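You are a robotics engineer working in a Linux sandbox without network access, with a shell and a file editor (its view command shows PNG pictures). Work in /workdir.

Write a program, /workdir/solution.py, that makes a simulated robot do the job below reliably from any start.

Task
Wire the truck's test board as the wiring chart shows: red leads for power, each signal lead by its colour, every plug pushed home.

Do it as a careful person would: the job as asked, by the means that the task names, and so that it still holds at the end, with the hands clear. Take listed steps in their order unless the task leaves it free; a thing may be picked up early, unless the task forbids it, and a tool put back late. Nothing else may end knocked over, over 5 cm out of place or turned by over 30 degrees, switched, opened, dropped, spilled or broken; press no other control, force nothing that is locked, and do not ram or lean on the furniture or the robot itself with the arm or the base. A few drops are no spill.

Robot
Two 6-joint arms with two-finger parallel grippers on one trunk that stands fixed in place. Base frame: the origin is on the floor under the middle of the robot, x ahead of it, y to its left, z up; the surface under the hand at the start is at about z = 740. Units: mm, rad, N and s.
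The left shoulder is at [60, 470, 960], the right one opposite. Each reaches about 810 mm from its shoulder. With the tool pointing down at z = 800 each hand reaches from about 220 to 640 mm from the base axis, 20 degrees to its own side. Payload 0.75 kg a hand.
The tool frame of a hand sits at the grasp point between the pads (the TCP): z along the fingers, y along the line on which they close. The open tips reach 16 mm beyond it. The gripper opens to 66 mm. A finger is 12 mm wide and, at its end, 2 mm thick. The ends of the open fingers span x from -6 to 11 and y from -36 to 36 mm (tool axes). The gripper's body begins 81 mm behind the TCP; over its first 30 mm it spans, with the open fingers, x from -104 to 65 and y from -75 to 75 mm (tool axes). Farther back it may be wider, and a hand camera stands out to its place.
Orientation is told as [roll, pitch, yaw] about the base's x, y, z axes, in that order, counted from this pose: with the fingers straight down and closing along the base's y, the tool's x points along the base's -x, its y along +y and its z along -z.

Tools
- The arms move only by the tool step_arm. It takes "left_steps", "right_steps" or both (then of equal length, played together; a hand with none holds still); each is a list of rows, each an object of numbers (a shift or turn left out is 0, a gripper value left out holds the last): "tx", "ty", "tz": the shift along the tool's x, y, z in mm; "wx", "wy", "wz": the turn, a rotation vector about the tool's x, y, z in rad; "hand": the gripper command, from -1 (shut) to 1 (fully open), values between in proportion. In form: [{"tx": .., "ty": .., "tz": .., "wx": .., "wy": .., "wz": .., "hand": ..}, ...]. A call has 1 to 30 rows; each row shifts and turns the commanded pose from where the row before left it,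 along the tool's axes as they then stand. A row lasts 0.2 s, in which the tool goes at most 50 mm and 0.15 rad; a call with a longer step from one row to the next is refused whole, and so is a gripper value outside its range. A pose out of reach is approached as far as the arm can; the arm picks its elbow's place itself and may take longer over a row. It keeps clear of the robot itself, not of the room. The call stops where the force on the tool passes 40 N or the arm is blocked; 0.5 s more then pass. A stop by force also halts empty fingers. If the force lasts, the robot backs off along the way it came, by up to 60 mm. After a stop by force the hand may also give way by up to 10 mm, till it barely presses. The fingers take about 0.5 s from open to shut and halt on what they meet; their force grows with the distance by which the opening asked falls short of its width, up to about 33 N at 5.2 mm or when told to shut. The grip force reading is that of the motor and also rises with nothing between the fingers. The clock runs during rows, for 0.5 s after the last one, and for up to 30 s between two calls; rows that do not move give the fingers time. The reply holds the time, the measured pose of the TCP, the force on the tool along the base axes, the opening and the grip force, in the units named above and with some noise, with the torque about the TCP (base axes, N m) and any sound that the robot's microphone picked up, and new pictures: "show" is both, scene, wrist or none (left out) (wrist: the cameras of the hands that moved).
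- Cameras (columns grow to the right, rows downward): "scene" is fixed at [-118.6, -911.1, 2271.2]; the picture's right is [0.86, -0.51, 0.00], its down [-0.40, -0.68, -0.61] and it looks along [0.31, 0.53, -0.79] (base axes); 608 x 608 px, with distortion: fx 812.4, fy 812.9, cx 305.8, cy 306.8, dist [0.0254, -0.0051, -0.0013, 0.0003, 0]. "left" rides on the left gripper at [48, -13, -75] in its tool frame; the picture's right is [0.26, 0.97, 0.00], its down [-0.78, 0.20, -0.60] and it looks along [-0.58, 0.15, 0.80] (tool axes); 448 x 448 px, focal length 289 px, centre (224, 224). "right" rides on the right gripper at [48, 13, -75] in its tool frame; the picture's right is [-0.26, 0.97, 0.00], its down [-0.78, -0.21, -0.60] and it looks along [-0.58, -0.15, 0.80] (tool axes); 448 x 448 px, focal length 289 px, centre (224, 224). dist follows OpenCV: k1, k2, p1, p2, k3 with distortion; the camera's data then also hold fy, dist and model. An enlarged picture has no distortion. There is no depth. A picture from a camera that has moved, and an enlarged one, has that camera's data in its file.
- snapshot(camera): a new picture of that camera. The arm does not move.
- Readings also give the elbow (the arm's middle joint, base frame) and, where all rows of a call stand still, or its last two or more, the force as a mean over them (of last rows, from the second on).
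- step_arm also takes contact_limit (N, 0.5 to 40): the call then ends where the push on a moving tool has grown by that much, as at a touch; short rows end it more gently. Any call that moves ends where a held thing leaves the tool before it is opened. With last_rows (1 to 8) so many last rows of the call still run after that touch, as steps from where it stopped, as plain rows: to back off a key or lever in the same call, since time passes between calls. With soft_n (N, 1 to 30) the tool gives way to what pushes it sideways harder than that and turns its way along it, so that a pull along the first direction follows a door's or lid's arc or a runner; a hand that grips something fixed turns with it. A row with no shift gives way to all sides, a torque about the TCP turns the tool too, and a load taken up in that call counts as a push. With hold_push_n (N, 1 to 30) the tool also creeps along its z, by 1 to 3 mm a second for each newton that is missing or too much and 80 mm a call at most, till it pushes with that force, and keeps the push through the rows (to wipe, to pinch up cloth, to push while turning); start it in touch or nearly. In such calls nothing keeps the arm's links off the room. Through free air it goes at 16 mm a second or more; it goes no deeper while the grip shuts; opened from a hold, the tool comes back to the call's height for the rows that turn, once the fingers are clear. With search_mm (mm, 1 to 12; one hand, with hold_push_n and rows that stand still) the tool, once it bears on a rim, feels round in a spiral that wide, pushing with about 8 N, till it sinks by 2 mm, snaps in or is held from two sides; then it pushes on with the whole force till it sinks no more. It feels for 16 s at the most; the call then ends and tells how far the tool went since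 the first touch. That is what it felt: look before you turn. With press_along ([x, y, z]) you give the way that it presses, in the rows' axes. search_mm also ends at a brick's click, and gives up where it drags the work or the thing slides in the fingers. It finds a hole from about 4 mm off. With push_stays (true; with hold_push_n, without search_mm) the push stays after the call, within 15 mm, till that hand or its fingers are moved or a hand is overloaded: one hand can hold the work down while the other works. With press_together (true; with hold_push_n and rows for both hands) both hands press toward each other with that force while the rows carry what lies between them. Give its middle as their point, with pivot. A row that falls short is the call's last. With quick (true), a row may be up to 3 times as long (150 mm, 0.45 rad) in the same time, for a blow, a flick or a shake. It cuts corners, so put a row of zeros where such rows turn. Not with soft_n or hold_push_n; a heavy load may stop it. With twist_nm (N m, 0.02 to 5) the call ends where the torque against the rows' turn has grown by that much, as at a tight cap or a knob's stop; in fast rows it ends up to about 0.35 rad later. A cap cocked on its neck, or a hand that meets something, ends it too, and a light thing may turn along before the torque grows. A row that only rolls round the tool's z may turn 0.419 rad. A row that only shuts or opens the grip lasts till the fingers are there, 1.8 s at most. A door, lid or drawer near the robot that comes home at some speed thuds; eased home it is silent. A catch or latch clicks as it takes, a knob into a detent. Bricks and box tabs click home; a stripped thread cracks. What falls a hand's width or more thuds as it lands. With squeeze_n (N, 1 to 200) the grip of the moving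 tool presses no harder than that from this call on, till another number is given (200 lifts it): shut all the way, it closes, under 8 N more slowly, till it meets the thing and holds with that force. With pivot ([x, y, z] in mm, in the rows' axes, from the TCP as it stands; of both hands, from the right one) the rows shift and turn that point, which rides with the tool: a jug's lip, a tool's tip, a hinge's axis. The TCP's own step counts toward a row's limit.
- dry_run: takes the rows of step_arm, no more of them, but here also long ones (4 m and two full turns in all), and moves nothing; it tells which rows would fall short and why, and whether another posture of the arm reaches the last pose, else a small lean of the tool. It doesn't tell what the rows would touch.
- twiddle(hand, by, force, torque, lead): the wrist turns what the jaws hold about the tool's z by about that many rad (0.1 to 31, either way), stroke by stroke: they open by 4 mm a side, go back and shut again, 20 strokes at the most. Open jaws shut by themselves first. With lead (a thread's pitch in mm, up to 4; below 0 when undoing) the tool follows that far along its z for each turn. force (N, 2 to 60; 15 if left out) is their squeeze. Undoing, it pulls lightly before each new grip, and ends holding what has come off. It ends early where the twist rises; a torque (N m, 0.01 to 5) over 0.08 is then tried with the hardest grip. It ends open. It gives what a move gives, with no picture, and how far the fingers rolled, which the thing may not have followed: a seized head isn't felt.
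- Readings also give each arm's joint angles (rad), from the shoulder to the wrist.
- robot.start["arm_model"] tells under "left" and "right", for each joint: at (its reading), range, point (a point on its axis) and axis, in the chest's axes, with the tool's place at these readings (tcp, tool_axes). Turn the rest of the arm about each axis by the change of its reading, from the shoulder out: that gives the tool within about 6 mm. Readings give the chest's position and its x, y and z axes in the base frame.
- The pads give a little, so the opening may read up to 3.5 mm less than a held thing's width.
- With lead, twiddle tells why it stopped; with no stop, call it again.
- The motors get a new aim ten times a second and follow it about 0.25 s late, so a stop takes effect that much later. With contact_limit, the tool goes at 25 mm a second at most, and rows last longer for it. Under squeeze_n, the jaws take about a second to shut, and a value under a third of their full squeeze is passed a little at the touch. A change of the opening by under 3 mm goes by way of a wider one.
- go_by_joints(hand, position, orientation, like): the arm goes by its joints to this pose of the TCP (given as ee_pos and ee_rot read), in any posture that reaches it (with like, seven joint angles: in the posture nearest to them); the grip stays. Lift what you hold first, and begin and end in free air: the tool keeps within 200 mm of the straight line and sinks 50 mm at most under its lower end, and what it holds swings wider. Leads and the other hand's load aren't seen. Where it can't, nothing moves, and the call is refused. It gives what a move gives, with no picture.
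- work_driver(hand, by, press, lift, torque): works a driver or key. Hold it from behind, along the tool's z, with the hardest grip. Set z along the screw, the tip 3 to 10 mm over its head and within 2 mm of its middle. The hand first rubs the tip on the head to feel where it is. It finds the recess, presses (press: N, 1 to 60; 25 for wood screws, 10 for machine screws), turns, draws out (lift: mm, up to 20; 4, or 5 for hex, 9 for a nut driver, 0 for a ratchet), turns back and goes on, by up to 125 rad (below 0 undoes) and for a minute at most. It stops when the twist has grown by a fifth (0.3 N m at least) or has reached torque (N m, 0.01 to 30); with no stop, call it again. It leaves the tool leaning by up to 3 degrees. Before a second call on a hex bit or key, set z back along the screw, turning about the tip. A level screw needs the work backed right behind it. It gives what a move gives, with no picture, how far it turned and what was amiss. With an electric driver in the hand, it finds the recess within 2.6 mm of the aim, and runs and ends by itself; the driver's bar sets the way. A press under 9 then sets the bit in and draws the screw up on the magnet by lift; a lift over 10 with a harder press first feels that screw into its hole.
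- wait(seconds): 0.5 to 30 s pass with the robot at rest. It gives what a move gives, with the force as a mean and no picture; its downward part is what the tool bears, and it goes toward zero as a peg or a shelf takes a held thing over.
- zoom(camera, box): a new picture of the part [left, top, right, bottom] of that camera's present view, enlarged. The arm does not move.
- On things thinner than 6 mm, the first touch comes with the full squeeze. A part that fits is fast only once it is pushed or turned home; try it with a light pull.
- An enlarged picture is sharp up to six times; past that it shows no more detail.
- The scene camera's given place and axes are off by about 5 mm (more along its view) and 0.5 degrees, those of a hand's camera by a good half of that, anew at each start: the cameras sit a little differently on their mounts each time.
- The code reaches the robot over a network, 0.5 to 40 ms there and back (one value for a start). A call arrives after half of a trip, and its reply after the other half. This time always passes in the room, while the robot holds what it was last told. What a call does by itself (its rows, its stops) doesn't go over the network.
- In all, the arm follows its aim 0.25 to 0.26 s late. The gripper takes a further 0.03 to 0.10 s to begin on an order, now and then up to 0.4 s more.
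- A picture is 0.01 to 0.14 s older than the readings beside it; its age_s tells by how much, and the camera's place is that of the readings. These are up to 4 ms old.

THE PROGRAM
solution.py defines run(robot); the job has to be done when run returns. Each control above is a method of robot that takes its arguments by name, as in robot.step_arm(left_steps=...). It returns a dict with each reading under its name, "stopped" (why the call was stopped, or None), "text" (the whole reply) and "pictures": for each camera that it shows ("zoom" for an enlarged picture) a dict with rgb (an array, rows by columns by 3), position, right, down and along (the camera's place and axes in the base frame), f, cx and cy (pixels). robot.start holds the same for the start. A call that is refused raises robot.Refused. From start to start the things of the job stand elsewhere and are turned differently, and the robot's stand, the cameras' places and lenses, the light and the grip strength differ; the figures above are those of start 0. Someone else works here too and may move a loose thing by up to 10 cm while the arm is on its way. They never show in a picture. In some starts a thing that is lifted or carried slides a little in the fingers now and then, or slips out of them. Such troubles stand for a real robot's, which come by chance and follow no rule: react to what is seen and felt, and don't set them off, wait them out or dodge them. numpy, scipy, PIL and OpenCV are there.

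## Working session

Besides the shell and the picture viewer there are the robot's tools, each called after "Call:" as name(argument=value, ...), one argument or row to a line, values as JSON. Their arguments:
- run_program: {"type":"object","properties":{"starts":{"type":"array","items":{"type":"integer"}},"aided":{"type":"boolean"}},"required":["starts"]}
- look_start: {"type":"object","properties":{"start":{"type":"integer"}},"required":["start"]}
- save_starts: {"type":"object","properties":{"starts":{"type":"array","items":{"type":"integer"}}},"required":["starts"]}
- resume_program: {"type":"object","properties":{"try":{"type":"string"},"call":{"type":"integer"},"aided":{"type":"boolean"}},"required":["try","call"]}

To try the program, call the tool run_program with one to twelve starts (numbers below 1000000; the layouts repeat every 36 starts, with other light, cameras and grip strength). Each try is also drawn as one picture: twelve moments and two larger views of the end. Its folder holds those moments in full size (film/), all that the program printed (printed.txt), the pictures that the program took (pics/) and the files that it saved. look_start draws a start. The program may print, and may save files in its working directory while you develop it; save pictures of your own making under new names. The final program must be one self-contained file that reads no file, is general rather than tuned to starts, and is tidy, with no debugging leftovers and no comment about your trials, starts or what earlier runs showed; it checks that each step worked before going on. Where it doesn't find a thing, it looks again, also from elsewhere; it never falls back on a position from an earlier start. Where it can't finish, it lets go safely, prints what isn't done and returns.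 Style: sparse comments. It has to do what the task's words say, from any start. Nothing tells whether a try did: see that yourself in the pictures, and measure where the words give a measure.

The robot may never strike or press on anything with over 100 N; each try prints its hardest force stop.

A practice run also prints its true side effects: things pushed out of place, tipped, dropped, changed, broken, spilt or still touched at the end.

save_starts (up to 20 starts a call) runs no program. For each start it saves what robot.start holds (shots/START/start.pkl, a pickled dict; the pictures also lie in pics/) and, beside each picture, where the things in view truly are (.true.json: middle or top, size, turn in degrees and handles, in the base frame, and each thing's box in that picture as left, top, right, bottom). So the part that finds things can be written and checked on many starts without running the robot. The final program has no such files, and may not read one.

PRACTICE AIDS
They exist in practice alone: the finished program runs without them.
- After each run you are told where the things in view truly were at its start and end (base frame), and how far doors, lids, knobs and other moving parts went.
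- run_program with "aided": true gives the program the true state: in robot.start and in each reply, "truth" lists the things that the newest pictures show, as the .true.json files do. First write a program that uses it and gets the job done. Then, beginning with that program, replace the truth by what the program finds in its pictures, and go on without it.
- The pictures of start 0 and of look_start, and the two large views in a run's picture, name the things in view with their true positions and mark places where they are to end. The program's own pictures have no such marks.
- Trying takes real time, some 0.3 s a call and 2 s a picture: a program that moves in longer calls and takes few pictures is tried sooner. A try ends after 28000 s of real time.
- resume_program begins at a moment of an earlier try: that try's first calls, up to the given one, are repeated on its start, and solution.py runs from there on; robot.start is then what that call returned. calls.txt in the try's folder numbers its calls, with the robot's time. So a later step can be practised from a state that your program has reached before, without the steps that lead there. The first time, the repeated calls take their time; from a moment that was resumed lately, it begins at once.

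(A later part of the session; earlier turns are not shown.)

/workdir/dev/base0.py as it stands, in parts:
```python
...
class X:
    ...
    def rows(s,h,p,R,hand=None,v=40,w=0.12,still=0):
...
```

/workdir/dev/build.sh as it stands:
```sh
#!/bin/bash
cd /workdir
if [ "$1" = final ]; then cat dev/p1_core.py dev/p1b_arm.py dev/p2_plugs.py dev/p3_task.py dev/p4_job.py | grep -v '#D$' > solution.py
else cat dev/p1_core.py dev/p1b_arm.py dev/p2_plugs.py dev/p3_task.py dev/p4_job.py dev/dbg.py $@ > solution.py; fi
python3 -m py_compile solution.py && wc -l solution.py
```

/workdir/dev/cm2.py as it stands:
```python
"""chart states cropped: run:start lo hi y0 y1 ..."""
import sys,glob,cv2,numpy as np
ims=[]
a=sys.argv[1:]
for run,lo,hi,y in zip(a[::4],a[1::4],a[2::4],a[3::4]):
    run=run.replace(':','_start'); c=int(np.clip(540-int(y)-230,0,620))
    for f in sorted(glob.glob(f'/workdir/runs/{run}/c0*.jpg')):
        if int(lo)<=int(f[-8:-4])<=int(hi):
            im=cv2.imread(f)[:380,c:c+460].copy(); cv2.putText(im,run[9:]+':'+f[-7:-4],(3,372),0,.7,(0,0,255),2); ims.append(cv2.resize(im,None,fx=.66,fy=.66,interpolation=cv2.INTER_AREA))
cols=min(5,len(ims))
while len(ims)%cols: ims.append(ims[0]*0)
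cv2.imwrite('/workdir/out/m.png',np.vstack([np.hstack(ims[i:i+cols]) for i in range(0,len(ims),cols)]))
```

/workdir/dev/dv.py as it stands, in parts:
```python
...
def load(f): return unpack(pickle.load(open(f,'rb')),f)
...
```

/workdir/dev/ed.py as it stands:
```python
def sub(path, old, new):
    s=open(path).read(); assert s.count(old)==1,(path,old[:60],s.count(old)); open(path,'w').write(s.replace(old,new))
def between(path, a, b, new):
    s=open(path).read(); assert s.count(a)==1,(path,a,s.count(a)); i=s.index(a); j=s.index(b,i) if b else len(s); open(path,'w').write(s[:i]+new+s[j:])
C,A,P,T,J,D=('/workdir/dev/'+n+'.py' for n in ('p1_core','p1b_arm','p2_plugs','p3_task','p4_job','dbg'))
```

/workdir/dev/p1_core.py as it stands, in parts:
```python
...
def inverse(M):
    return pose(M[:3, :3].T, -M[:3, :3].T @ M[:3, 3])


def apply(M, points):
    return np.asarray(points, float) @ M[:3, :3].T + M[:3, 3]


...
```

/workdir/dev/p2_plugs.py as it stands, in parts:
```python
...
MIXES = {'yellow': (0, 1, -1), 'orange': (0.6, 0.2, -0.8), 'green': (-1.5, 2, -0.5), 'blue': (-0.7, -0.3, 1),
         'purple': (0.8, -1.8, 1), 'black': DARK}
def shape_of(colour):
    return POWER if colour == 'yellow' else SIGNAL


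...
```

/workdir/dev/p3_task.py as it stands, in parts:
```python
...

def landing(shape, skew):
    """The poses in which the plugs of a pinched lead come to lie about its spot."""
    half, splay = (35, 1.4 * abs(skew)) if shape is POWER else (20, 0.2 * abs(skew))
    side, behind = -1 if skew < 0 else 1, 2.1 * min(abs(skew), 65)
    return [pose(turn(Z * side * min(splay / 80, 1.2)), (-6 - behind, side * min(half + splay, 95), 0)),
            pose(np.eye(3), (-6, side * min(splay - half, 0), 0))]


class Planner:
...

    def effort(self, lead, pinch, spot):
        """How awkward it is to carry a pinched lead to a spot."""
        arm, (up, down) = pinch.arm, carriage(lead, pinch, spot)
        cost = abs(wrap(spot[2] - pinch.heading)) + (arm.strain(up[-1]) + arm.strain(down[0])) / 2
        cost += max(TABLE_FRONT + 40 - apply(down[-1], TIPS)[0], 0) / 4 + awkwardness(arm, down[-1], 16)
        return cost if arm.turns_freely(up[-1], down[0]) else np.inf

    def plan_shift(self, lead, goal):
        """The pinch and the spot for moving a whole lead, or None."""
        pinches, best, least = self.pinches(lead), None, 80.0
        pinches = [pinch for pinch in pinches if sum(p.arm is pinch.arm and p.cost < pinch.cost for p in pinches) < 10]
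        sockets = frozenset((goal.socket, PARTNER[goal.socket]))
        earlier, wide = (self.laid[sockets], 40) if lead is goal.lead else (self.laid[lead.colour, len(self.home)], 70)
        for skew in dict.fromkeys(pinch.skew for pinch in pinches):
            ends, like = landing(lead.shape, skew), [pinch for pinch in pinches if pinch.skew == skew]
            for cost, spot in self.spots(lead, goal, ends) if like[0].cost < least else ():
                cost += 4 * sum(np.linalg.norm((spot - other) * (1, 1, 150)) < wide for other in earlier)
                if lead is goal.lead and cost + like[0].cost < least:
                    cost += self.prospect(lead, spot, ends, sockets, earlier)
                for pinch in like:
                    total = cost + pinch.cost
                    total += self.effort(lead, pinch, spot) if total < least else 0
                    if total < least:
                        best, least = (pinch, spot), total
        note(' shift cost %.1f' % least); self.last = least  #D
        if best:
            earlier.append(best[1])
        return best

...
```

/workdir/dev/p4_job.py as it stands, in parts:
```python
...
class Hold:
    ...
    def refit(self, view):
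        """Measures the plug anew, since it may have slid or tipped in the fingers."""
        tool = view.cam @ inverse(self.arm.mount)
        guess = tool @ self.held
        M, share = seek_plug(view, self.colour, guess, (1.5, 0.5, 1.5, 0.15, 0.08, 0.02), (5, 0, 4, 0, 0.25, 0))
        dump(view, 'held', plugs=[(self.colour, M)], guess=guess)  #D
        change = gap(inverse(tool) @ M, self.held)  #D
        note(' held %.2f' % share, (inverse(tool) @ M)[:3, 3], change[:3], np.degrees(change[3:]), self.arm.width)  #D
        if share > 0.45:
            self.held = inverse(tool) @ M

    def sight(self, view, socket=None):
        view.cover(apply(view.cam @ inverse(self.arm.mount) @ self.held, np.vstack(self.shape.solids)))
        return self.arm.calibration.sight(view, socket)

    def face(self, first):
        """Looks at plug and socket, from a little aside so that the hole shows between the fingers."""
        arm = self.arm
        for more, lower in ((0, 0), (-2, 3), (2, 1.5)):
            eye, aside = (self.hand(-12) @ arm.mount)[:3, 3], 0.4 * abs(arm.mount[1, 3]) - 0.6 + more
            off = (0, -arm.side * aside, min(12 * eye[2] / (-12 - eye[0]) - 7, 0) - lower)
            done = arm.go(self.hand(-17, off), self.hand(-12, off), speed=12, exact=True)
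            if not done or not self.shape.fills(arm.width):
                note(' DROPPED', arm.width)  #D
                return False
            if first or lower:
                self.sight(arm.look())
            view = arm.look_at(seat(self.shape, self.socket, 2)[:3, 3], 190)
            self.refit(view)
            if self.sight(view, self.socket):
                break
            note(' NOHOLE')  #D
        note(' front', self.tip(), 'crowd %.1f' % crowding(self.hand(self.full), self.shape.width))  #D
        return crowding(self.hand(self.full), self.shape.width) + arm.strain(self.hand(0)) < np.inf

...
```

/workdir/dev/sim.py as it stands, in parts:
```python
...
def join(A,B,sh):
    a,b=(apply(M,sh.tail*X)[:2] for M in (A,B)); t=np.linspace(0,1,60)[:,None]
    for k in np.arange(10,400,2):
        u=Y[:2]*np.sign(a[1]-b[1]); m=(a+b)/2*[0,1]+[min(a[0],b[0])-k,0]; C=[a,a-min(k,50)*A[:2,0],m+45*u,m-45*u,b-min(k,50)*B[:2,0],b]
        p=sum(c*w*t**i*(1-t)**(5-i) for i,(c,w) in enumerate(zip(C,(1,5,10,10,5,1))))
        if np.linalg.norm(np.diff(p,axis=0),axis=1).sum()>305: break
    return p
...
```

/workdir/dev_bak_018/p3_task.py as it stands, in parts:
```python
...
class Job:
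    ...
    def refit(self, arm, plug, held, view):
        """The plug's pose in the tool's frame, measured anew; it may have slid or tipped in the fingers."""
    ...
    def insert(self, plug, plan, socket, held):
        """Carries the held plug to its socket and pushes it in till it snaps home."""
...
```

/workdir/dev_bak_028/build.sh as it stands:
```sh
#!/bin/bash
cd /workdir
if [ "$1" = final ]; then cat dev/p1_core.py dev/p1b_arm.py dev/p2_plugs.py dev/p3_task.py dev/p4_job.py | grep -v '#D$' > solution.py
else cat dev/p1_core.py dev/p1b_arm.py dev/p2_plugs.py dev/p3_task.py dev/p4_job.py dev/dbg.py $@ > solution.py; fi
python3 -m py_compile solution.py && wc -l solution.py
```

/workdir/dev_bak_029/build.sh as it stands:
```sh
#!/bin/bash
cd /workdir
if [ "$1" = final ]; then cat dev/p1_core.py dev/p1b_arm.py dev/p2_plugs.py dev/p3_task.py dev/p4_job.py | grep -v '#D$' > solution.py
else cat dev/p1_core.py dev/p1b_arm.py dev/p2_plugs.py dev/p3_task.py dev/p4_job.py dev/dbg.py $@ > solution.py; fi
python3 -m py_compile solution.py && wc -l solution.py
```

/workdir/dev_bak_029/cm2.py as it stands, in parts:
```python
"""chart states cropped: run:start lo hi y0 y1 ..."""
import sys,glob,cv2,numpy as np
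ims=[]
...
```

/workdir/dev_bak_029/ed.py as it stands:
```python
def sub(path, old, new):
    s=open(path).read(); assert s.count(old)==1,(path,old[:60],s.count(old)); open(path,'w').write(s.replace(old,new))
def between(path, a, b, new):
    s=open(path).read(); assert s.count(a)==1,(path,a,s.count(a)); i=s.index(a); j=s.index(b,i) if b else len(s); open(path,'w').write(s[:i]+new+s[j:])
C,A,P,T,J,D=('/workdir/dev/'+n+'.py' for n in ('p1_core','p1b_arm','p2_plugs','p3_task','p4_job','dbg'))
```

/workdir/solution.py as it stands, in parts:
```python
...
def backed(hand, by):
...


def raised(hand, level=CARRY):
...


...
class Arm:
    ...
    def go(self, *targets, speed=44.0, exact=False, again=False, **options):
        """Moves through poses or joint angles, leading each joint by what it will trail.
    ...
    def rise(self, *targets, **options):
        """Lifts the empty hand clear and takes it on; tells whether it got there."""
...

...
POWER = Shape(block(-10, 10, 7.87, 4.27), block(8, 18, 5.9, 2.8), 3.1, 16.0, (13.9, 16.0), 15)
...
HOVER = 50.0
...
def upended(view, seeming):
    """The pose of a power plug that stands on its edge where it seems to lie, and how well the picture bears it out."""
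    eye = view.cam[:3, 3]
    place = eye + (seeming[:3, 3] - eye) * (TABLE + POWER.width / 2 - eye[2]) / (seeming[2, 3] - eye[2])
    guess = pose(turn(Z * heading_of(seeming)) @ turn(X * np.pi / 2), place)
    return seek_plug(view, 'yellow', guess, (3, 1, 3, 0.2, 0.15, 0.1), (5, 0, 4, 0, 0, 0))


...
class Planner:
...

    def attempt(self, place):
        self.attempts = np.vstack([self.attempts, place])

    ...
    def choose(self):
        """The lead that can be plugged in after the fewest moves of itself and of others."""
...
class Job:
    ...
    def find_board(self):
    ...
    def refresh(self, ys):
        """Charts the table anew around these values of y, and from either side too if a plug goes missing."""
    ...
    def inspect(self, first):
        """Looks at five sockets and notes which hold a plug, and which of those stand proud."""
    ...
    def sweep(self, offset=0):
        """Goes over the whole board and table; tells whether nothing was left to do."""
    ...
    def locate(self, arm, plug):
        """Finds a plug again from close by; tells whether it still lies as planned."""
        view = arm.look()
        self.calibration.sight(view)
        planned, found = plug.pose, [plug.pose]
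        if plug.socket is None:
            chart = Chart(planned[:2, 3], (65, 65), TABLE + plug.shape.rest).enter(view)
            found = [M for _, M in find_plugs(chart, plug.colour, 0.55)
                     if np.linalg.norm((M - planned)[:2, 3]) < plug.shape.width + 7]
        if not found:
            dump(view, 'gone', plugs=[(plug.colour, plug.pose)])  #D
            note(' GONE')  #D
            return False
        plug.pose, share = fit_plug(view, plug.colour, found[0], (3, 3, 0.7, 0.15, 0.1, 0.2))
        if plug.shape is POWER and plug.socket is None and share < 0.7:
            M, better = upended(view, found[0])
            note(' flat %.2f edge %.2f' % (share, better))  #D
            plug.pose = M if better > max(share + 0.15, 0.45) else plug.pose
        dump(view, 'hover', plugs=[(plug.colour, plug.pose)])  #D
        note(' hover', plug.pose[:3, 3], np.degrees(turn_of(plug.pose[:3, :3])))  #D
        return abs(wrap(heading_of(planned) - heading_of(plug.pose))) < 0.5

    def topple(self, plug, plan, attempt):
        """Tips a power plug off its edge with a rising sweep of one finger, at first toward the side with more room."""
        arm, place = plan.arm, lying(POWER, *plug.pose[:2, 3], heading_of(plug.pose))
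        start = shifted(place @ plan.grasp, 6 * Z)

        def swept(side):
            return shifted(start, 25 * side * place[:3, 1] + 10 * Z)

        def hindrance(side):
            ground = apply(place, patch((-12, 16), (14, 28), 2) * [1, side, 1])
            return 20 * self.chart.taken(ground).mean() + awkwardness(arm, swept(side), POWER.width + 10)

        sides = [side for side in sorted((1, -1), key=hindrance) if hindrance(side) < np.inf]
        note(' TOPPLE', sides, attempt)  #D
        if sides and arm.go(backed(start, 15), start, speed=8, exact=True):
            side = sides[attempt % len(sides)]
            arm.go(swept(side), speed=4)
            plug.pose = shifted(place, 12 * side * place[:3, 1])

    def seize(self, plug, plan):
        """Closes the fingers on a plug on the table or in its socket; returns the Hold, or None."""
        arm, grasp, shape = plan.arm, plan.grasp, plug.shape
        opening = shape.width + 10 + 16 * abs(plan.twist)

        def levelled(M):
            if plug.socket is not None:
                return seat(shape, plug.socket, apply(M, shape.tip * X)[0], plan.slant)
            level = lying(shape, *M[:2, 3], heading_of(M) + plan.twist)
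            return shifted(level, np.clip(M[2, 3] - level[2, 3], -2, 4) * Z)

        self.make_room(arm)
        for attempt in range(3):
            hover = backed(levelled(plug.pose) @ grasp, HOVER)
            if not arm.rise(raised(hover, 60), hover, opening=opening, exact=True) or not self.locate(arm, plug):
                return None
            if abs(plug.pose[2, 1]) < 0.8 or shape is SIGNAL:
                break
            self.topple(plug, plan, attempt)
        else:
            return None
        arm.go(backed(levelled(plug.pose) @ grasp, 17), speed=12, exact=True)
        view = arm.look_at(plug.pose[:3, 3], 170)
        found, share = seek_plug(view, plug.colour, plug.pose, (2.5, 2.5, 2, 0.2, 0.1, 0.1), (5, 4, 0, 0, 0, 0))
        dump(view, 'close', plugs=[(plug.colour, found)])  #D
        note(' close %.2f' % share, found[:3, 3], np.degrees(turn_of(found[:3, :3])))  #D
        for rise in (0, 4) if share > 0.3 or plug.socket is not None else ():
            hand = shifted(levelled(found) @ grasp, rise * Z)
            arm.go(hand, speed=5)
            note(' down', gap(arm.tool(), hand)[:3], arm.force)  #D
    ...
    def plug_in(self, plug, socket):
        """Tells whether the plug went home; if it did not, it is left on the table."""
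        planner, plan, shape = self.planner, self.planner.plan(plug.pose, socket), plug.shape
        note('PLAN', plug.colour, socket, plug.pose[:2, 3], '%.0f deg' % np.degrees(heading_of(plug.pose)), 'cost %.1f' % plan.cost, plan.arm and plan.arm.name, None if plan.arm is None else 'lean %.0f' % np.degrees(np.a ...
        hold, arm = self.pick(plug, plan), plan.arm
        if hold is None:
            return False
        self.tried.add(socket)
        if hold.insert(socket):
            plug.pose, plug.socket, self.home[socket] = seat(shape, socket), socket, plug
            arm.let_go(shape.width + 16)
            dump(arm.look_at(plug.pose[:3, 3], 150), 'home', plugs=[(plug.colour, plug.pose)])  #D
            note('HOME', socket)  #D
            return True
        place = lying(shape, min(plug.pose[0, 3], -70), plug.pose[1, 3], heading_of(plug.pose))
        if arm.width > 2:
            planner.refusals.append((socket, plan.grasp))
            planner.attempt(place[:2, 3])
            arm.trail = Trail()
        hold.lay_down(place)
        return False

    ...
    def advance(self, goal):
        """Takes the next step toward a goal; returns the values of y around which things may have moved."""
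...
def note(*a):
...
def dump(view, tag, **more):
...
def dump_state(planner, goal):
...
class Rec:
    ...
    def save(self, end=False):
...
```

View /workdir/out/m.png

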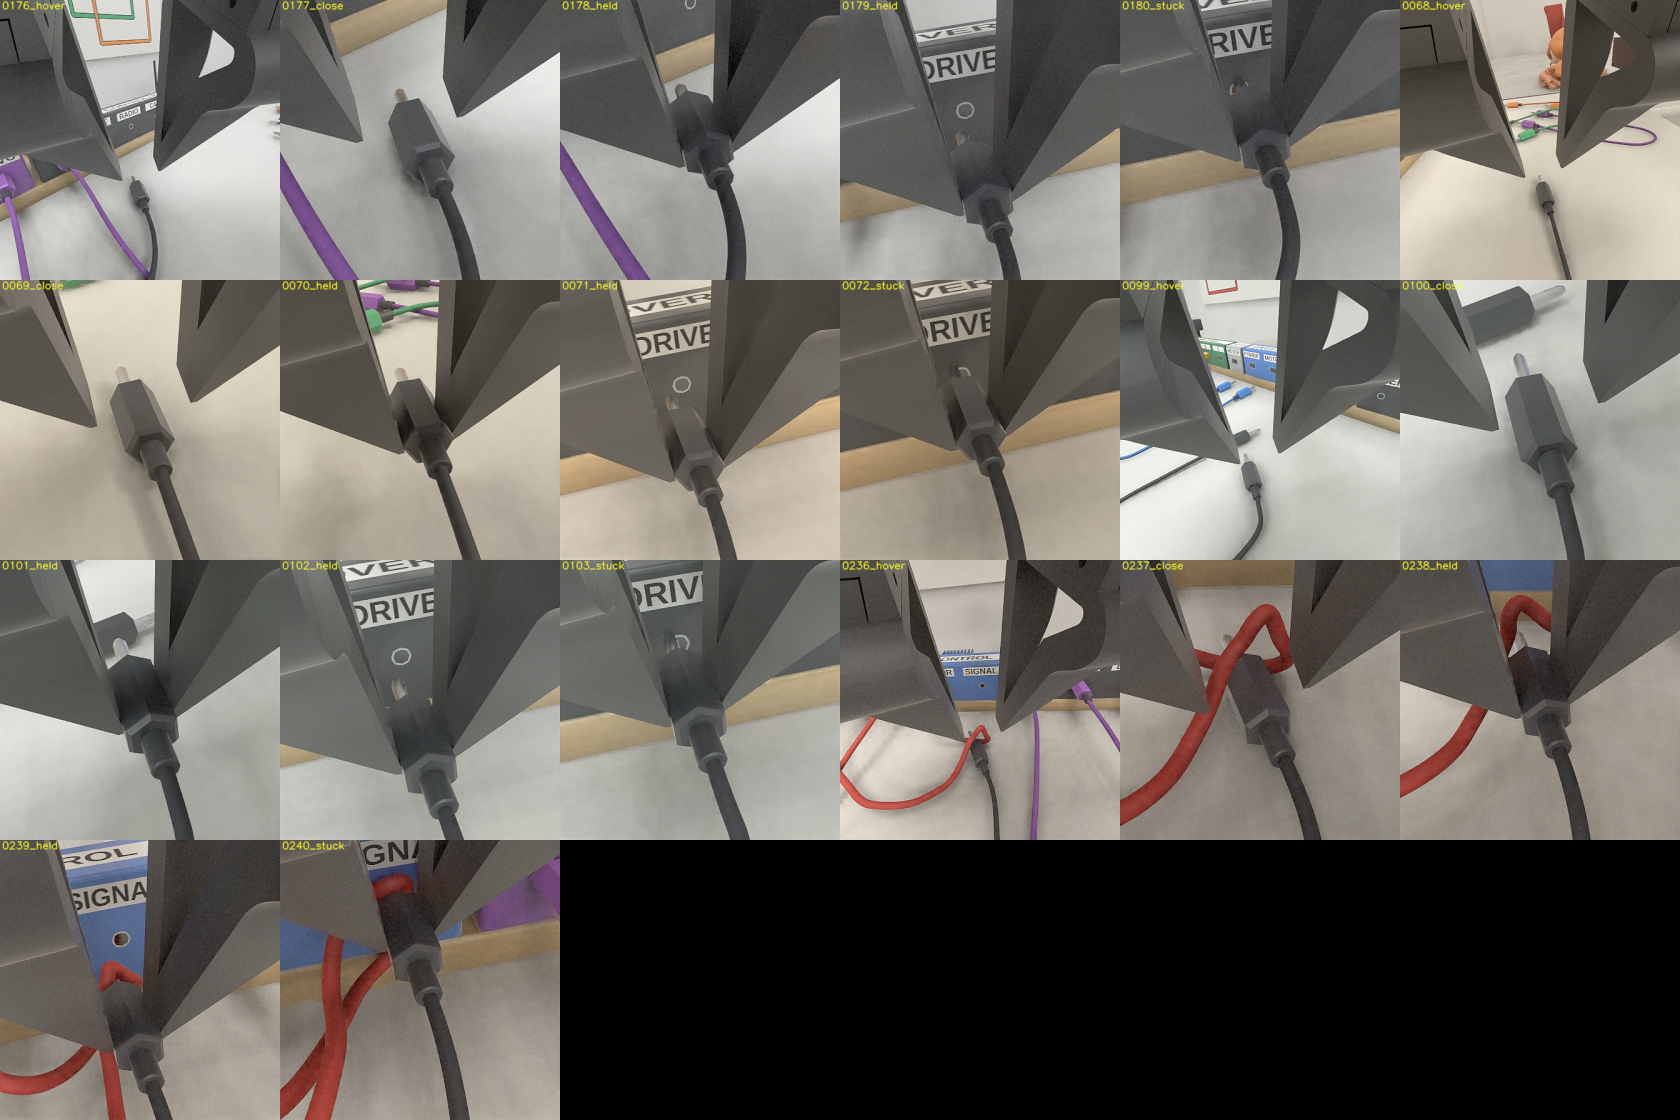

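```bash
cd /workdir; cat > dev/w21.py <<'EOF'
import glob,re,collections,numpy as np
np.set_printoptions(precision=1,suppress=True,linewidth=200)
S=collections.defaultdict(list); rows=[]
for f in sorted(glob.glob('/workdir/runs/02[6-9]_start*/notes.txt')):
    for blk in re.split(r'(?m)^(?=.* PLAN )',open(f).read())[1:]:
        if ' try ' not in blk: continue
        w=blk.split(); col=w[3]
        if col not in ('yellow','black','purple','blue','green','orange'): continue
        k=int(w[4]); L=blk.split('\n'); L=L[:next((i for i,l in enumerate(L) if ' survey' in l or ' leads' in l),len(L))]
        n=sum(' try ' in l for l in L); ok=any('HOME' in l for l in L); S[k].append(n if ok else 7)
        H=[[np.array(x.split(),float) for x in re.findall(r'\[(.*?)\]',l)] for l in L if re.search(r'v\d+  held ',l)]
        if k in (10,13) and len(H)>1: rows.append((k,n if ok else 7,f[14:26],H[0][1],H[0][2],H[1][1],H[1][2]))
for k in sorted(S): print(k,len(S[k]),'first %.2f'%np.mean(np.array(S[k])==1),dict(sorted(collections.Counter(S[k]).items())))
for k in (10,13):
    R=[r for r in rows if r[0]==k]; print(k,'rms 1st',np.sqrt(np.mean([np.r_[r[3],r[4]]**2 for r in R],0)),'2nd',np.sqrt(np.mean([np.r_[r[5],r[6]]**2 for r in R],0)),'mean 2nd',np.mean([np.r_[r[5],r[6]] for r in R],0))
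    for r in R:
        if r[1]>1: print('  ',r[1],r[2],*r[3:])
EOF
python3 dev/w21.py
```

```text
0 40 first 1.00 {1: 40}
1 41 first 0.95 {1: 39, 2: 1, 7: 1}
2 44 first 0.86 {1: 38, 2: 4, 7: 2}
3 40 first 0.95 {1: 38, 2: 2}
4 42 first 0.98 {1: 41, 2: 1}
5 44 first 0.95 {1: 42, 2: 1, 7: 1}
6 42 first 0.95 {1: 40, 2: 2}
7 39 first 0.90 {1: 35, 2: 2, 3: 2}
8 43 first 0.91 {1: 39, 2: 3, 7: 1}
9 40 first 0.82 {1: 33, 2: 5, 3: 2}
10 43 first 0.84 {1: 36, 2: 2, 3: 2, 7: 3}
11 40 first 0.95 {1: 38, 2: 1, 3: 1}
12 40 first 0.93 {1: 37, 2: 1, 3: 1, 4: 1}
13 43 first 0.86 {1: 37, 2: 2, 4: 1, 7: 3}
14 40 first 0.97 {1: 39, 4: 1}
15 41 first 0.98 {1: 40, 3: 1}
16 41 first 0.93 {1: 38, 2: 2, 7: 1}
17 42 first 0.93 {1: 39, 2: 2, 7: 1}
18 40 first 0.95 {1: 38, 2: 2}
19 43 first 0.86 {1: 37, 2: 2, 6: 1, 7: 3}
10 rms 1st [0.9 0.2 1.5 3.  2.1 2.3] 2nd [0.2 0.2 0.5 0.9 1.  0.6] mean 2nd [-0.  -0.   0.   0.2  0.1 -0.1]
   2 026_start16/ [ 0.6 -0.  -0.7] [-3.1 -2.1  1.8] [ 0.1 -0.   0. ] [ 0.5  0.1 -0.5]
   3 028_start30/ [ 0.8 -0.3 -3. ] [-6.4 -5.5  5.1] [0.2 0.2 0.6] [ 1.2  4.1 -0.9]
   2 029_start104 [ 0.  -0.1 -1.2] [ 2.  -1.7 -1.3] [ 0.1 -0.   0.3] [ 3.1 -0.6 -2. ]
   7 029_start126 [-3.8  0.2 -3.2] [-4.8 -6.1  1.2] [-0.4  0.3 -0.2] [-1.9 -1.8 -0.9]
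   7 029_start126 [-2.5 -0.3 -0.3] [2.3 0.5 0.2] [-0.   0.1 -1. ] [ 1.3 -3.4 -0.9]
   3 029_start32/ [-0.1 -0.2 -0.5] [ 2.2  0.8 -0.2] [-0.2 -0.1  0.2] [ 1.2  0.4 -0.2]
   7 029_start90/ [-1.3 -0.9  3.7] [-0.8  0.4  0.5] [-0.6 -0.6  2.1] [1.1 0.8 0.3]
13 rms 1st [0.7 0.2 1.3 2.9 1.6 1.4] 2nd [0.2 0.1 0.6 4.6 1.7 2. ] mean 2nd [ 0.   0.   0.2  1.1  0.1 -0.5]
   7 026_start14/ [-0.7 -0.8 -2.5] [ 8.  -3.  -3.5] [ 0.5  0.4 -0.3] [ 7.1 -1.2 -3.8]
   2 026_start21/ [-0.4  0.  -0.2] [-1.4 -0.1  0.4] [-0.1 -0.   0.5] [ 0.7  1.  -0.2]
   7 027_start21/ [-0.2  0.1 -0.4] [ 0.6 -2.   0.2] [-0.5 -0.1  1.7] [-5.4  1.5  2.8]
   7 028_start34/ [ 0.4 -0.5  1.3] [ 8.6 -0.8 -3.1] [ 0.3 -0.1  0.3] [19.8  4.9 -8.1]
   2 028_start38/ [ 0.1 -0.  -1.1] [2.4 1.  0.5] [-0.3 -0.2  0.5] [0.4 0.9 0.1]
   4 029_start104 [ 0.5 -0.  -1.8] [-4.4 -1.   1.8] [-0.2 -0.   0.7] [-0.1  1.7  0.7]
```

```bash
cd /workdir; cat > dev/w22.py <<'EOF'
import sys,re
exec(open('/workdir/dev/dv.py').read().split("if __name__")[0])
S=collections.defaultdict(list)
for d in sorted(glob.glob('/workdir/runs/02[6-9]_start*')):
    for blk in re.split(r'(?m)^(?=.* PLAN )',open(d+'/notes.txt').read())[1:]:
        w=blk.split(); col=w[3]
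        if ' try ' not in blk or col not in MIXES: continue
        L=blk.split('\n'); L=L[:next((i for i,l in enumerate(L) if ' survey' in l or ' leads' in l),len(L))]
        n=sum(' try ' in l for l in L); ok=any('HOME' in l for l in L)
        vs=[int(l.split()[1][1:]) for l in L if re.search(r'v\d+  held ',l)][:2]; row=[n if ok else 7]
        for k in vs:
            D=pickle.load(open(d+'/v%04d_held.pkl'%k,'rb')); H=D['mount']@inverse(D['cam'])@D['plugs'][0][1]
            row+=[H[1,3],np.degrees(H[1,0]),apply(H,shape_of(col).tip*X)[1]]
        if len(row)==7: S[col if col!='black' else col+w[4]].append(row)
for c,R in S.items():
    R=np.array(R); G=R[R[:,0]==1]; print(c,len(R),'first-try mean',G[:,1:].mean(0),'sd',G[:,1:].std(0))
    if c!='yellow': print(R[R[:,0]>1].round(1))
EOF
python3 dev/w22.py
```

```text
yellow 415 first-try mean [-0.01 -0.12 -0.05 -0.05 -0.13 -0.09] sd [0.13 0.96 0.39 0.14 0.9  0.37]
purple 80 first-try mean [-0.1  -0.26 -0.21 -0.05 -0.32 -0.19] sd [0.13 0.53 0.28 0.09 0.5  0.24]
[[ 2.   0.   0.2  0.1 -0.1  0.3  0. ]
 [ 2.  -0.1 -0.4 -0.2 -0.2 -0.2 -0.3]
 [ 3.   0.1 -1.6 -0.6  0.8 -1.1  0.3]
 [ 3.   0.  -0.4 -0.2 -0.  -0.6 -0.3]
 [ 4.  -0.2 -0.5 -0.4 -0.2 -1.2 -0.7]]
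green 81 first-try mean [-0.13 -0.73 -0.45 -0.11 -0.77 -0.44] sd [0.09 0.54 0.27 0.09 0.55 0.27]
[[ 2.  -0.2 -1.  -0.7 -0.2 -1.  -0.7]
 [ 3.  -0.2 -0.5 -0.4 -0.2 -0.6 -0.4]
 [ 2.  -0.1 -0.1 -0.2 -0.1 -0.2 -0.2]]
black13 43 first-try mean [-0.07  0.   -0.07 -0.06 -0.01 -0.07] sd [0.11 0.61 0.3  0.11 0.58 0.26]
[[ 7.  -0.8 -1.2 -1.3 -0.4 -1.4 -1. ]
 [ 2.   0.   0.3  0.1 -0.   0.1  0. ]
 [ 7.   0.1 -0.5 -0.2 -0.1 -0.5 -0.3]
 [ 7.  -0.5 -0.4 -0.6 -0.6 -1.1 -1.1]
 [ 2.  -0.  -1.1 -0.5 -0.2 -1.2 -0.7]
 [ 4.  -0.   0.8  0.3 -0.1  0.3  0.1]]
black10 43 first-try mean [-0.05 -0.12 -0.1  -0.05 -0.15 -0.12] sd [0.16 0.75 0.41 0.18 0.78 0.48]
[[ 2.  -0.  -0.1 -0.1 -0.   0.1  0. ]
 [ 3.  -0.3 -0.7 -0.6 -0.1 -0.6 -0.4]
 [ 2.  -0.1  0.  -0.1 -0.2  0.1 -0.1]
 [ 7.   0.2  0.6  0.5  0.5  2.1  1.4]
 [ 7.  -0.3 -1.1 -0.7 -0.2 -0.6 -0.5]
 [ 3.  -0.2 -0.5 -0.4 -0.2 -0.6 -0.5]
 [ 7.  -0.9 -0.1 -0.9 -1.5 -0.8 -1.8]]
orange 84 first-try mean [-0.07 -0.8  -0.42 -0.04 -0.83 -0.4 ] sd [0.08 0.47 0.23 0.09 0.46 0.21]
[[ 2.  -0.2 -0.3 -0.4 -0.2 -0.3 -0.4]
 [ 7.  -0.1 -0.7 -0.4 -0.1 -1.  -0.5]
 [ 6.  -0.1 -2.  -1.  -0.1 -2.1 -1. ]
 [ 2.  -0.1 -0.6 -0.4 -0.1 -0.9 -0.5]
 [ 7.  -0.7  1.  -0.2 -0.9 -0.3 -1. ]
 [ 2.   0.  -0.6 -0.3  0.  -0.9 -0.4]
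 [ 2.  -0.1 -0.8 -0.5 -0.  -0.9 -0.4]
 [ 7.  -0.2 -1.9 -1.  -0.2 -2.  -1.1]
 [ 7.  -0.1 -1.1 -0.6 -0.  -1.4 -0.6]]
blue 82 first-try mean [-0.09 -0.63 -0.36 -0.07 -0.64 -0.35] sd [0.08 0.55 0.27 0.15 0.53 0.3 ]
[[ 7.  -0.1 -0.6 -0.4  0.1 -0.5 -0.2]
 [ 2.  -0.1 -0.7 -0.5 -0.1 -0.7 -0.4]
 [ 2.  -0.2 -1.2 -0.7 -0.2 -0.9 -0.6]
 [ 4.  -0.1 -1.8 -0.9 -0.1 -1.8 -0.9]]
```

```bash
cd /workdir; cat > /tmp/e3.py <<'EOF'
import sys; sys.path.insert(0,'/workdir/dev')
from ed import *
sub(J,'''"""Measures the plug anew, since it may have slid or tipped in the fingers."""''','''"""Measures the plug anew, since it may have slid or tipped in the fingers; tells whether it was made out."""''')
sub(J,"""            self.held = inverse(tool) @ M

""","""            self.held = inverse(tool) @ M
        return share > 0.33

""")
sub(J,"""            self.refit(view)
            if self.sight(view, self.socket):""","""            if not self.refit(view) and not first:
                return False
            if self.sight(view, self.socket):""")
# effort needs no planner
s=open(T).read(); i=s.index("    def effort(self"); j=s.index("    def plan_shift(self"); body=s[i:j]
s=s[:i]+s[j:]; body='\n'.join(l[4:] for l in body.split('\n')).replace('effort(self, ','effort(')
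s=s.replace("def landing(shape",body+"\ndef landing(shape").replace("self.effort(","effort("); open(T,'w').write(s)
EOF
python3 /tmp/e3.py; grep -n -A8 "^def effort" dev/p3_task.py; dev/build.sh; grep -nE " (49[5-9]|50[0-6])\.[0-9]" runs/028_start32/calls.txt | cut -c1-120 | head; head -3 runs/028_start32/calls.txt | cut -c1-150; python3 dev/n.py 028:32 495 506 full | cut -c1-150
```

```text
178:def effort(lead, pinch, spot):
179-    """How awkward it is to carry a pinched lead to a spot."""
180-    arm, (up, down) = pinch.arm, carriage(lead, pinch, spot)
181-    cost = abs(wrap(spot[2] - pinch.heading)) + (arm.strain(up[-1]) + arm.strain(down[0])) / 2
182-    cost += max(TABLE_FRONT + 40 - apply(down[-1], TIPS)[0], 0) / 4 + awkwardness(arm, down[-1], 16)
183-    return cost if arm.turns_freely(up[-1], down[0]) else np.inf
184-
185-
186-def landing(shape, skew):
2127 solution.py
301:301 495.6 s step_arm
302:302 496.5 s step_arm
303:303 497.5 s step_arm
304:304 498.2 s step_arm
305:305 499.1 s step_arm
306:306 500.4 s step_arm
307:307 500.5 s zoom
308:308 503.9 s step_arm
309:309 503.9 s zoom
310:310 503.9 s zoom
1 0.1 s zoom
2 0.2 s zoom
3 2.5 s step_arm
== 028_start32
495 v69 try 0 [1 0.4 0.5] [-5 1.8 2.5]
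496 v69 push 5 [3.1 0.7 0.6] [-11.9 2.1 2.7]
496 v69 push 9 [6.6 0.7 0.7] [-12.4 1.5 -3.6] snap
498 v69 firm [8.2 1 0.5] [-25.2 4 2.6] [0.3 0.4 -0 ] bias [0 0.8 0.6]
500 v70 HOME 1
504 v70 sight 529.0 0.0 13.0 125/141,28/28 chi 2.1
504 v70 sight 529.0 0.0 0.8 45/56,14/16 chi 5.0
504 v71 survey 314 2
504 v72 leads yel(-105,-3|13|1.5/22,1.5/0) yel(-133,253|19|1.5/0) ora(-160,-282|26|1.5/4,1.5/1) gre(-78,-125|18|1.5/0,1.5/0) blu(-139,-70|11|1.5/0,1.5
504 v72 goal yellow 5 -199.4 [] trouble 0.3
504 v72 PLAN yellow 5 [-146 238] -130 deg cost 0.0 left lean 30 [-0 -0 -0] twist -0.0
```

```bash
cd /workdir; cp solution.py /tmp/sol_dev.py; python3 - <<'EOF'
import pickle,numpy as np
st=pickle.load(open('/workdir/runs/028_start32/log.pkl','rb'))[0]
keep={k:np.array(st[k]).tolist() if k!='arm_model' else {n:{a:np.array(b).tolist() for a,b in m.items()} for n,m in st[k].items()} for k in ('arm_model','chest position')}
open('/workdir/solution.py','a').write('''

def run(robot):
    cv2.setNumThreads(1)
    now = robot.wait(seconds=0.5)
    robot = Rec(robot); robot.start = dict(now, **%r)
    job = Job(robot); robot.job = job
    job.find_board()
    job.tried = set(range(10))
    job.inspect(0); job.inspect(5); job.proud.clear(); job.tried = set(job.home)
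    job.sweep()
    for _ in range(2):
        goal = job.planner.choose(); dump_state(job.planner, goal)
        job.refresh(job.advance(goal))
    robot.save(True)
'''%keep)
EOF
```

```text
(no output)
```

Call:
resume_program(
  try="028_start32",
  call=308,
)

```text
start 32: the program ran to its end; ended at 629 s after 62 calls; force stops 0; side effects: none; picture: runs/030_start32/film.png
truly, at the start (base frame, mm): red power lead middle [359.0, 399.0, 743.0]; power plug middle [454.0, 401.0, 744.0], turned -102.0 degrees; power plug middle [445.0, 360.0, 744.0], turned -102.0 degrees; red power lead middle [355.0, 281.0, 743.0]; power plug middle [445.0, 269.0, 744.0], turned -101.0 degrees; power plug middle [437.0, 228.0, 744.0], turned -101.0 degrees; red power lead middle [282.0, 196.0, 743.0]; power plug middle [366.0, 240.0, 744.0], turned -75.0 degrees; power plug middle [377.0, 199.0, 744.0], turned -75.0 degrees; red power lead middle [357.0, 39.0, 743.0]; power plug middle [453.0, 39.0, 744.0], turned -103.0 degrees; power plug middle [443.0, -2.0, 744.0], turned -103.0 degrees; red power lead middle [353.0, 121.0, 743.0]; power plug middle [435.0, 169.0, 744.0], turned -73.0 degrees; power plug middle [447.0, 129.0, 744.0], turned -73.0 degrees; black signal lead middle [351.0, -263.0, 742.0]
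truly, at the end (base frame, mm): red power lead middle [387.0, 327.0, 758.0]; power plug middle [474.0, 389.0, 772.0], turned -90.0 degrees; power plug middle [474.0, 263.0, 772.0], turned -90.0 degrees; red power lead middle [386.0, 275.0, 758.0]; power plug middle [475.0, 305.0, 772.0], turned -90.0 degrees; power plug middle [475.0, 221.0, 772.0], turned -90.0 degrees; red power lead middle [356.0, 341.0, 760.0]; power plug middle [475.0, 347.0, 772.0], turned -90.0 degrees; power plug middle [337.0, 247.0, 752.0], turned -124.0 degrees; red power lead middle [310.0, 16.0, 743.0]; power plug middle [404.0, 40.0, 744.0], turned -91.0 degrees; power plug middle [402.0, -11.0, 744.0], turned -87.0 degrees; red power lead middle [384.0, 95.0, 758.0]; power plug middle [475.0, 137.0, 772.0], turned -90.0 degrees; power plug middle [475.0, 53.0, 772.0], turned -90.0 degrees; black signal lead middle [351.0, -263.0, 742.0]
real 163 s, cpu 34 s, sim 629 s, 61 calls, home 7
```

```bash
cd /workdir; cp /tmp/sol_dev.py solution.py; python3 dev/n.py 030 0 9999 full | grep -v " sight\| seat " | cut -c1-170; python3 dev/dv.py 30:32 hover,gone,close,badgrip
```

```text
== 030_start32
0 v0 blur 0.00
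0 v0 blur 0.09
519 v1 CREPT 0 False
519 v1 CREPT 1 False
519 v1 CREPT 2 False
519 v1 CREPT 3 False
519 v1 CREPT 4 False
522 v2 CREPT 6 False
522 v2 CREPT 8 False
530 v5 survey 350 2
533 v6 survey 120 2
539 v7 survey -120 2
542 v8 survey -350 2
542 v9 leads yel(-133,257|32|1.2/0) yel(-100,50|16|1.5/0,1.5/22) ora(-174,-321|26|1.5/2,1.5/3) gre(-102,-160|25|1.5/0,1.5/0) blu(-148,-32|13|1.5/0,1.4/0) pur(-80,-376|29|
542 v9 goal yellow 5 -199.6 [] trouble 0.0
542 v9 PLAN yellow 5 [-146 242] -130 deg cost 0.0 left lean 25 [-0 -0 -0] twist -0.0
555 v9 flat 0.32 edge 0.73
555 v10 hover [-152.3 246.7 -22.4] [61.2 -90.9 -104.1]
555 v10 TOPPLE [-1, 1] 0
565 v10 flat 0.28 edge 0.82
565 v11 hover [-156.9 246.1 -26.6] [63.1 -91.4 -106 ]
565 v11 TOPPLE [-1, 1] 1
575 v11 flat 0.25 edge 0.88
575 v12 hover [-152.1 243.4 -26.3] [60.2 -89.1 -111.3]
575 v12 TOPPLE [-1, 1] 2
587 v13 survey 285 2
587 v14 leads yel(-131,263|33|1.5/0) yel(-100,50|16|1.5/0,1.5/22) ora(-174,-321|26|1.5/2,1.5/3) gre(-102,-160|25|1.5/0,1.5/0) blu(-148,-32|13|1.5/0,1.4/0) pur(-80,-376|29
587 v14 goal yellow 5 -193.3 [] trouble 6.3
587 v14 PLAN yellow 5 [-144 248] -130 deg cost 0.0 left lean 25 [-0 -0 -0] twist -0.0
597 v14 flat 0.38 edge 0.77
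597 v15 hover [-153.7 251.1 -25.4] [66.6 -90.9 -103.5]
597 v15 TOPPLE [-1, 1] 0
607 v15 flat 0.25 edge 0.73
607 v16 hover [-155.8 256.3 -25.4] [63.1 -91.5 -107 ]
607 v16 TOPPLE [-1, 1] 1
617 v16 flat 0.24 edge 0.74
617 v17 hover [-152.3 251.8 -26.3] [58.2 -86 -116.2]
617 v17 TOPPLE [-1, 1] 2
629 v18 survey 288 2
```

View /workdir/out/m.png

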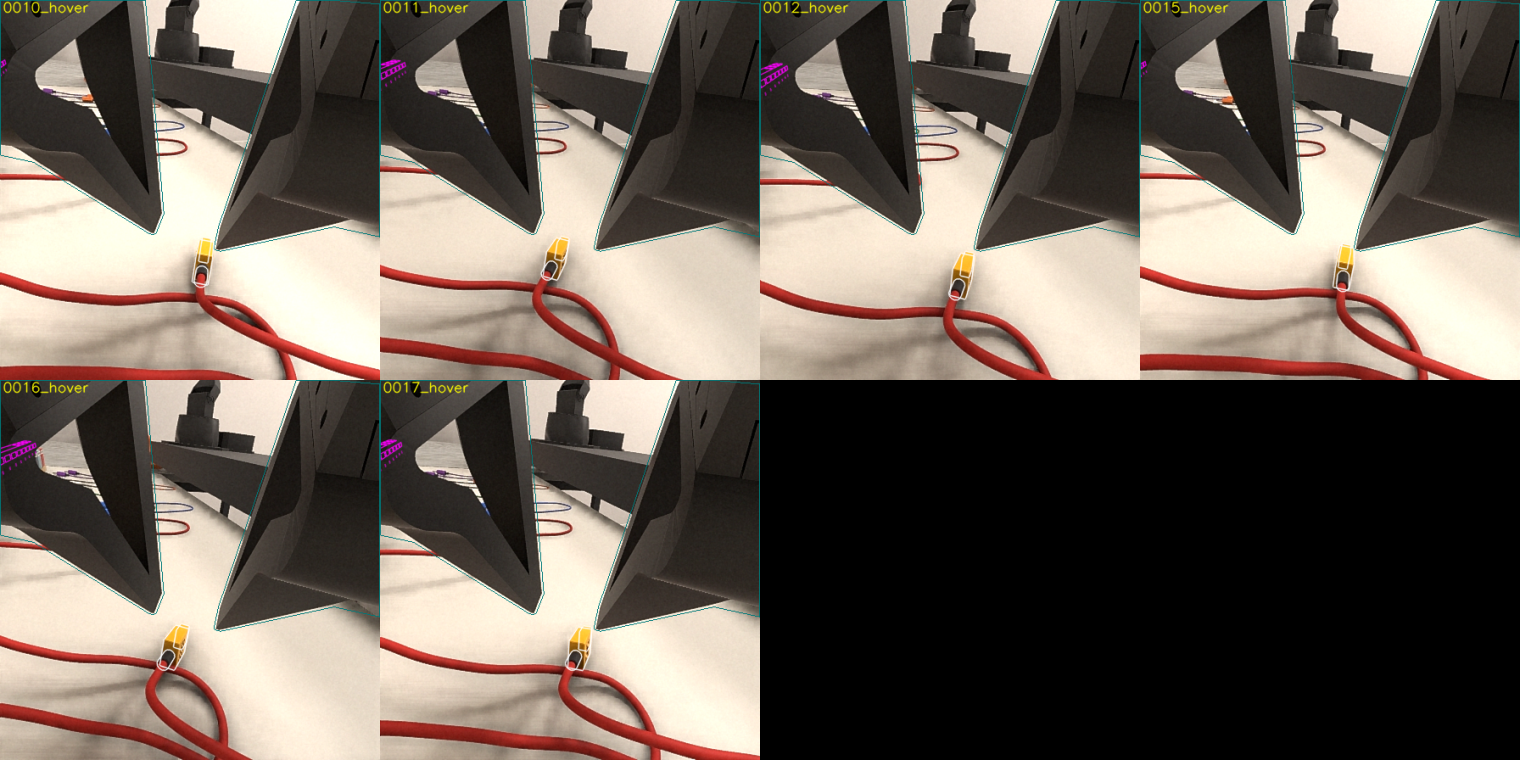

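```bash
cd /workdir; cat > /tmp/e4.py <<'EOF'
import sys; sys.path.insert(0,'/workdir/dev')
from ed import *
between(J,"    def topple(self","    def seize(self","")
between(J,"        for attempt in range(3):\n","        arm.go(backed(levelled(plug.pose) @ grasp, 17)","""        hover = backed(levelled(plug.pose) @ grasp, HOVER)
        if not arm.rise(raised(hover, 60), hover, opening=opening, exact=True) or not self.locate(arm, plug):
            return None
""")
between(J,"        if plug.shape is POWER and plug.socket is None and share < 0.7:","        dump(view, 'hover'","""        if plug.shape is POWER and plug.socket is None and share < 0.7 and upended(view, found[0]) > share + 0.15:
            dump(view, 'edge', plugs=[(plug.colour, plug.pose)])  #D
            note(' ODD on edge %.2f' % share)  #D
            self.planner.attempt(planned[:2, 3], 3)
            return False
""")
sub(T,'''    """The pose of a power plug that stands on its edge where it seems to lie, and how well the picture bears it out."""''','''    """How well the picture bears out that a power plug stands on its edge where it seems to lie."""''')
sub(T,"(3, 1, 3, 0.2, 0.15, 0.1), (5, 0, 4, 0, 0, 0))\n","(3, 1, 3, 0.2, 0.15, 0.1), (5, 0, 4, 0, 0, 0))[1]\n")
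sub(J,"""        if plug.shape is POWER and plug.socket is None and share < 0.7 and upended(view, found[0]) > share + 0.15:
""","""        doubtful = plug.shape is POWER and plug.socket is None and share < 0.7
        if doubtful and upended(view, found[0]) > max(share + 0.15, 0.45):
""")
sub(T,"""    def attempt(self, place):
        self.attempts = np.vstack([self.attempts, place])""","""    def attempt(self, place, weight=1):
        self.attempts = np.vstack([self.attempts] + [place] * weight)""")
sub(J,"""                planner.attempt(place[:2, 3])
                planner.attempt(place[:2, 3])
""","""                planner.attempt(place[:2, 3], 2)
""")
EOF
python3 /tmp/e4.py; dev/build.sh; cp solution.py /tmp/sol_dev.py; cat > dev/resumed.py <<'EOF'
import pickle,sys,numpy as np
st=pickle.load(open('/workdir/runs/%s/log.pkl'%sys.argv[1],'rb'))[0]
keep={k:np.array(st[k]).tolist() if k!='arm_model' else {n:{a:np.array(b).tolist() for a,b in m.items()} for n,m in st[k].items()} for k in ('arm_model','chest position')}
open('/workdir/solution.py','a').write('''

def run(robot):
    cv2.setNumThreads(1)
    now = robot.wait(seconds=0.5)
    robot = Rec(robot); robot.start = dict(now, **%r)
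    job = Job(robot); robot.job = job
    job.find_board()
    job.tried = set(range(10))
    job.inspect(0); job.inspect(5); job.proud.clear(); job.tried = set(job.home)
    job.sweep()
    for _ in range(%s):
        goal = job.planner.choose(); dump_state(job.planner, goal)
        job.refresh(job.advance(goal))
        if 5 in job.home and 1 in job.home: break
    robot.save(True)
'''%(keep,sys.argv[2]))
EOF
python3 dev/resumed.py 028_start32 7
```

```text
2103 solution.py
```

Call:
resume_program(
  try="028_start32",
  call=308,
)

```text
start 32: the program ran to its end; ended at 798 s after 166 calls; force stops 2, the hardest at 40 N; side effects: none; picture: runs/031_start32/film.png
truly, at the start (base frame, mm): red power lead middle [359.0, 399.0, 743.0]; power plug middle [454.0, 401.0, 744.0], turned -102.0 degrees; power plug middle [445.0, 360.0, 744.0], turned -102.0 degrees; red power lead middle [355.0, 281.0, 743.0]; power plug middle [445.0, 269.0, 744.0], turned -101.0 degrees; power plug middle [437.0, 228.0, 744.0], turned -101.0 degrees; red power lead middle [282.0, 196.0, 743.0]; power plug middle [366.0, 240.0, 744.0], turned -75.0 degrees; power plug middle [377.0, 199.0, 744.0], turned -75.0 degrees; red power lead middle [357.0, 39.0, 743.0]; power plug middle [453.0, 39.0, 744.0], turned -103.0 degrees; power plug middle [443.0, -2.0, 744.0], turned -103.0 degrees; red power lead middle [353.0, 121.0, 743.0]; power plug middle [435.0, 169.0, 744.0], turned -73.0 degrees; power plug middle [447.0, 129.0, 744.0], turned -73.0 degrees; black signal lead middle [351.0, -263.0, 742.0]
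truly, at the end (base frame, mm): red power lead middle [386.0, 326.0, 759.0]; power plug middle [474.0, 389.0, 772.0], turned -90.0 degrees; power plug middle [474.0, 263.0, 772.0], turned -90.0 degrees; red power lead middle [386.0, 274.0, 758.0]; power plug middle [475.0, 305.0, 772.0], turned -90.0 degrees; power plug middle [475.0, 221.0, 772.0], turned -90.0 degrees; red power lead middle [272.0, 198.0, 752.0]; power plug middle [369.0, 225.0, 744.0], turned -92.0 degrees; power plug middle [341.0, 160.0, 750.0], turned -52.0 degrees; red power lead middle [384.0, 54.0, 760.0]; power plug middle [474.0, 95.0, 772.0], turned -90.0 degrees; power plug middle [475.0, 11.0, 772.0], turned -90.0 degrees; red power lead middle [384.0, 95.0, 758.0]; power plug middle [475.0, 137.0, 772.0], turned -90.0 degrees; power plug middle [475.0, 53.0, 772.0], turned -90.0 degrees; black signal lead middle [351.0, -263.0, 742.0]
real 374 s, cpu 68 s, sim 798 s, 165 calls, home 8
```

```bash
cd /workdir; cp /tmp/sol_dev.py solution.py; python3 dev/n.py 031; python3 dev/n.py 031 0 9999 full | grep "PLAN\|STOP\|cost\|goal" | cut -c1-170; python3 dev/cm2.py 031:32 0 999 230
```

```text
== 031_start32
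519 v1 CREPT 0 False | 519 v1 CREPT 1 False | 519 v1 CREPT 2 False | 519 v1 CREPT 3 False | 519 v1 CREPT 4 False | 521 v2 CREPT 6 False | 521 v2 CREPT 8 False | 541 v9 yel5 --0 !ODD on edge 0.36 | 561 v12 unpyellow --0 !HEARD pop | 590 v17 S:yel* !FORCE | 635 v20 S:yel* | 675 v23 yel7 !FORCE !BAD GRIP 19.4 | 716 v31 yel9 | 754 v38 S:yel*
541 v9 goal yellow 5 -199.6 [] trouble 0.0
541 v9 PLAN yellow 5 [-146 244] -130 deg cost 0.0 left lean 25 [-0 -0 -0] twist -0.0
561 v12 goal yellow 5 -174.7 ['yellow'] trouble 24.0
561 v12 move cost 40.0
561 v12 PLAN unplug yellow [-133.2 255.1] None
590 v17 goal yellow 1 17.0 ['yellow'] trouble inf
590 v17 shift cost 9.4
590 v17 PLAN shift yellow [-106.9 354.3] for yellow 1 1 ('left', 194) to [-90 180 0.3]
613 v18 STOP left stopped in row 1 (left hand): the force on the tool passed its limit at 40 N (the readings are from after the stop); the commanded pose is now the measu
635 v20 goal yellow 9 20.1 ['yellow'] trouble 32.0
635 v20 shift cost 1.5
635 v20 PLAN shift yellow [-97.8 50.5] for yellow 9 1 ('right', 154) to [-70 60 0]
675 v23 goal yellow 7 0.3 [] trouble 0.3
675 v23 PLAN yellow 7 [-66 96] 0 deg cost 0.0 left lean 30 [-0 -0 -0] twist 0.0
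688 v25 STOP left stopped in row 1 (left hand): the force on the tool passed its limit at 40 N (the readings are from after the stop); the commanded pose is now the measu
716 v31 goal yellow 9 -199.9 [] trouble 0.1
716 v31 PLAN yellow 9 [-64 18] -30 deg cost 0.1 left lean 25 [-0 -0 -0] twist -0.0
754 v38 goal yellow 5 19.4 ['yellow'] trouble inf
754 v38 shift cost 10.8
754 v38 PLAN shift yellow [-149.1 267.7] for yellow 5 1 ('left', 154) to [-110 200 0]
```

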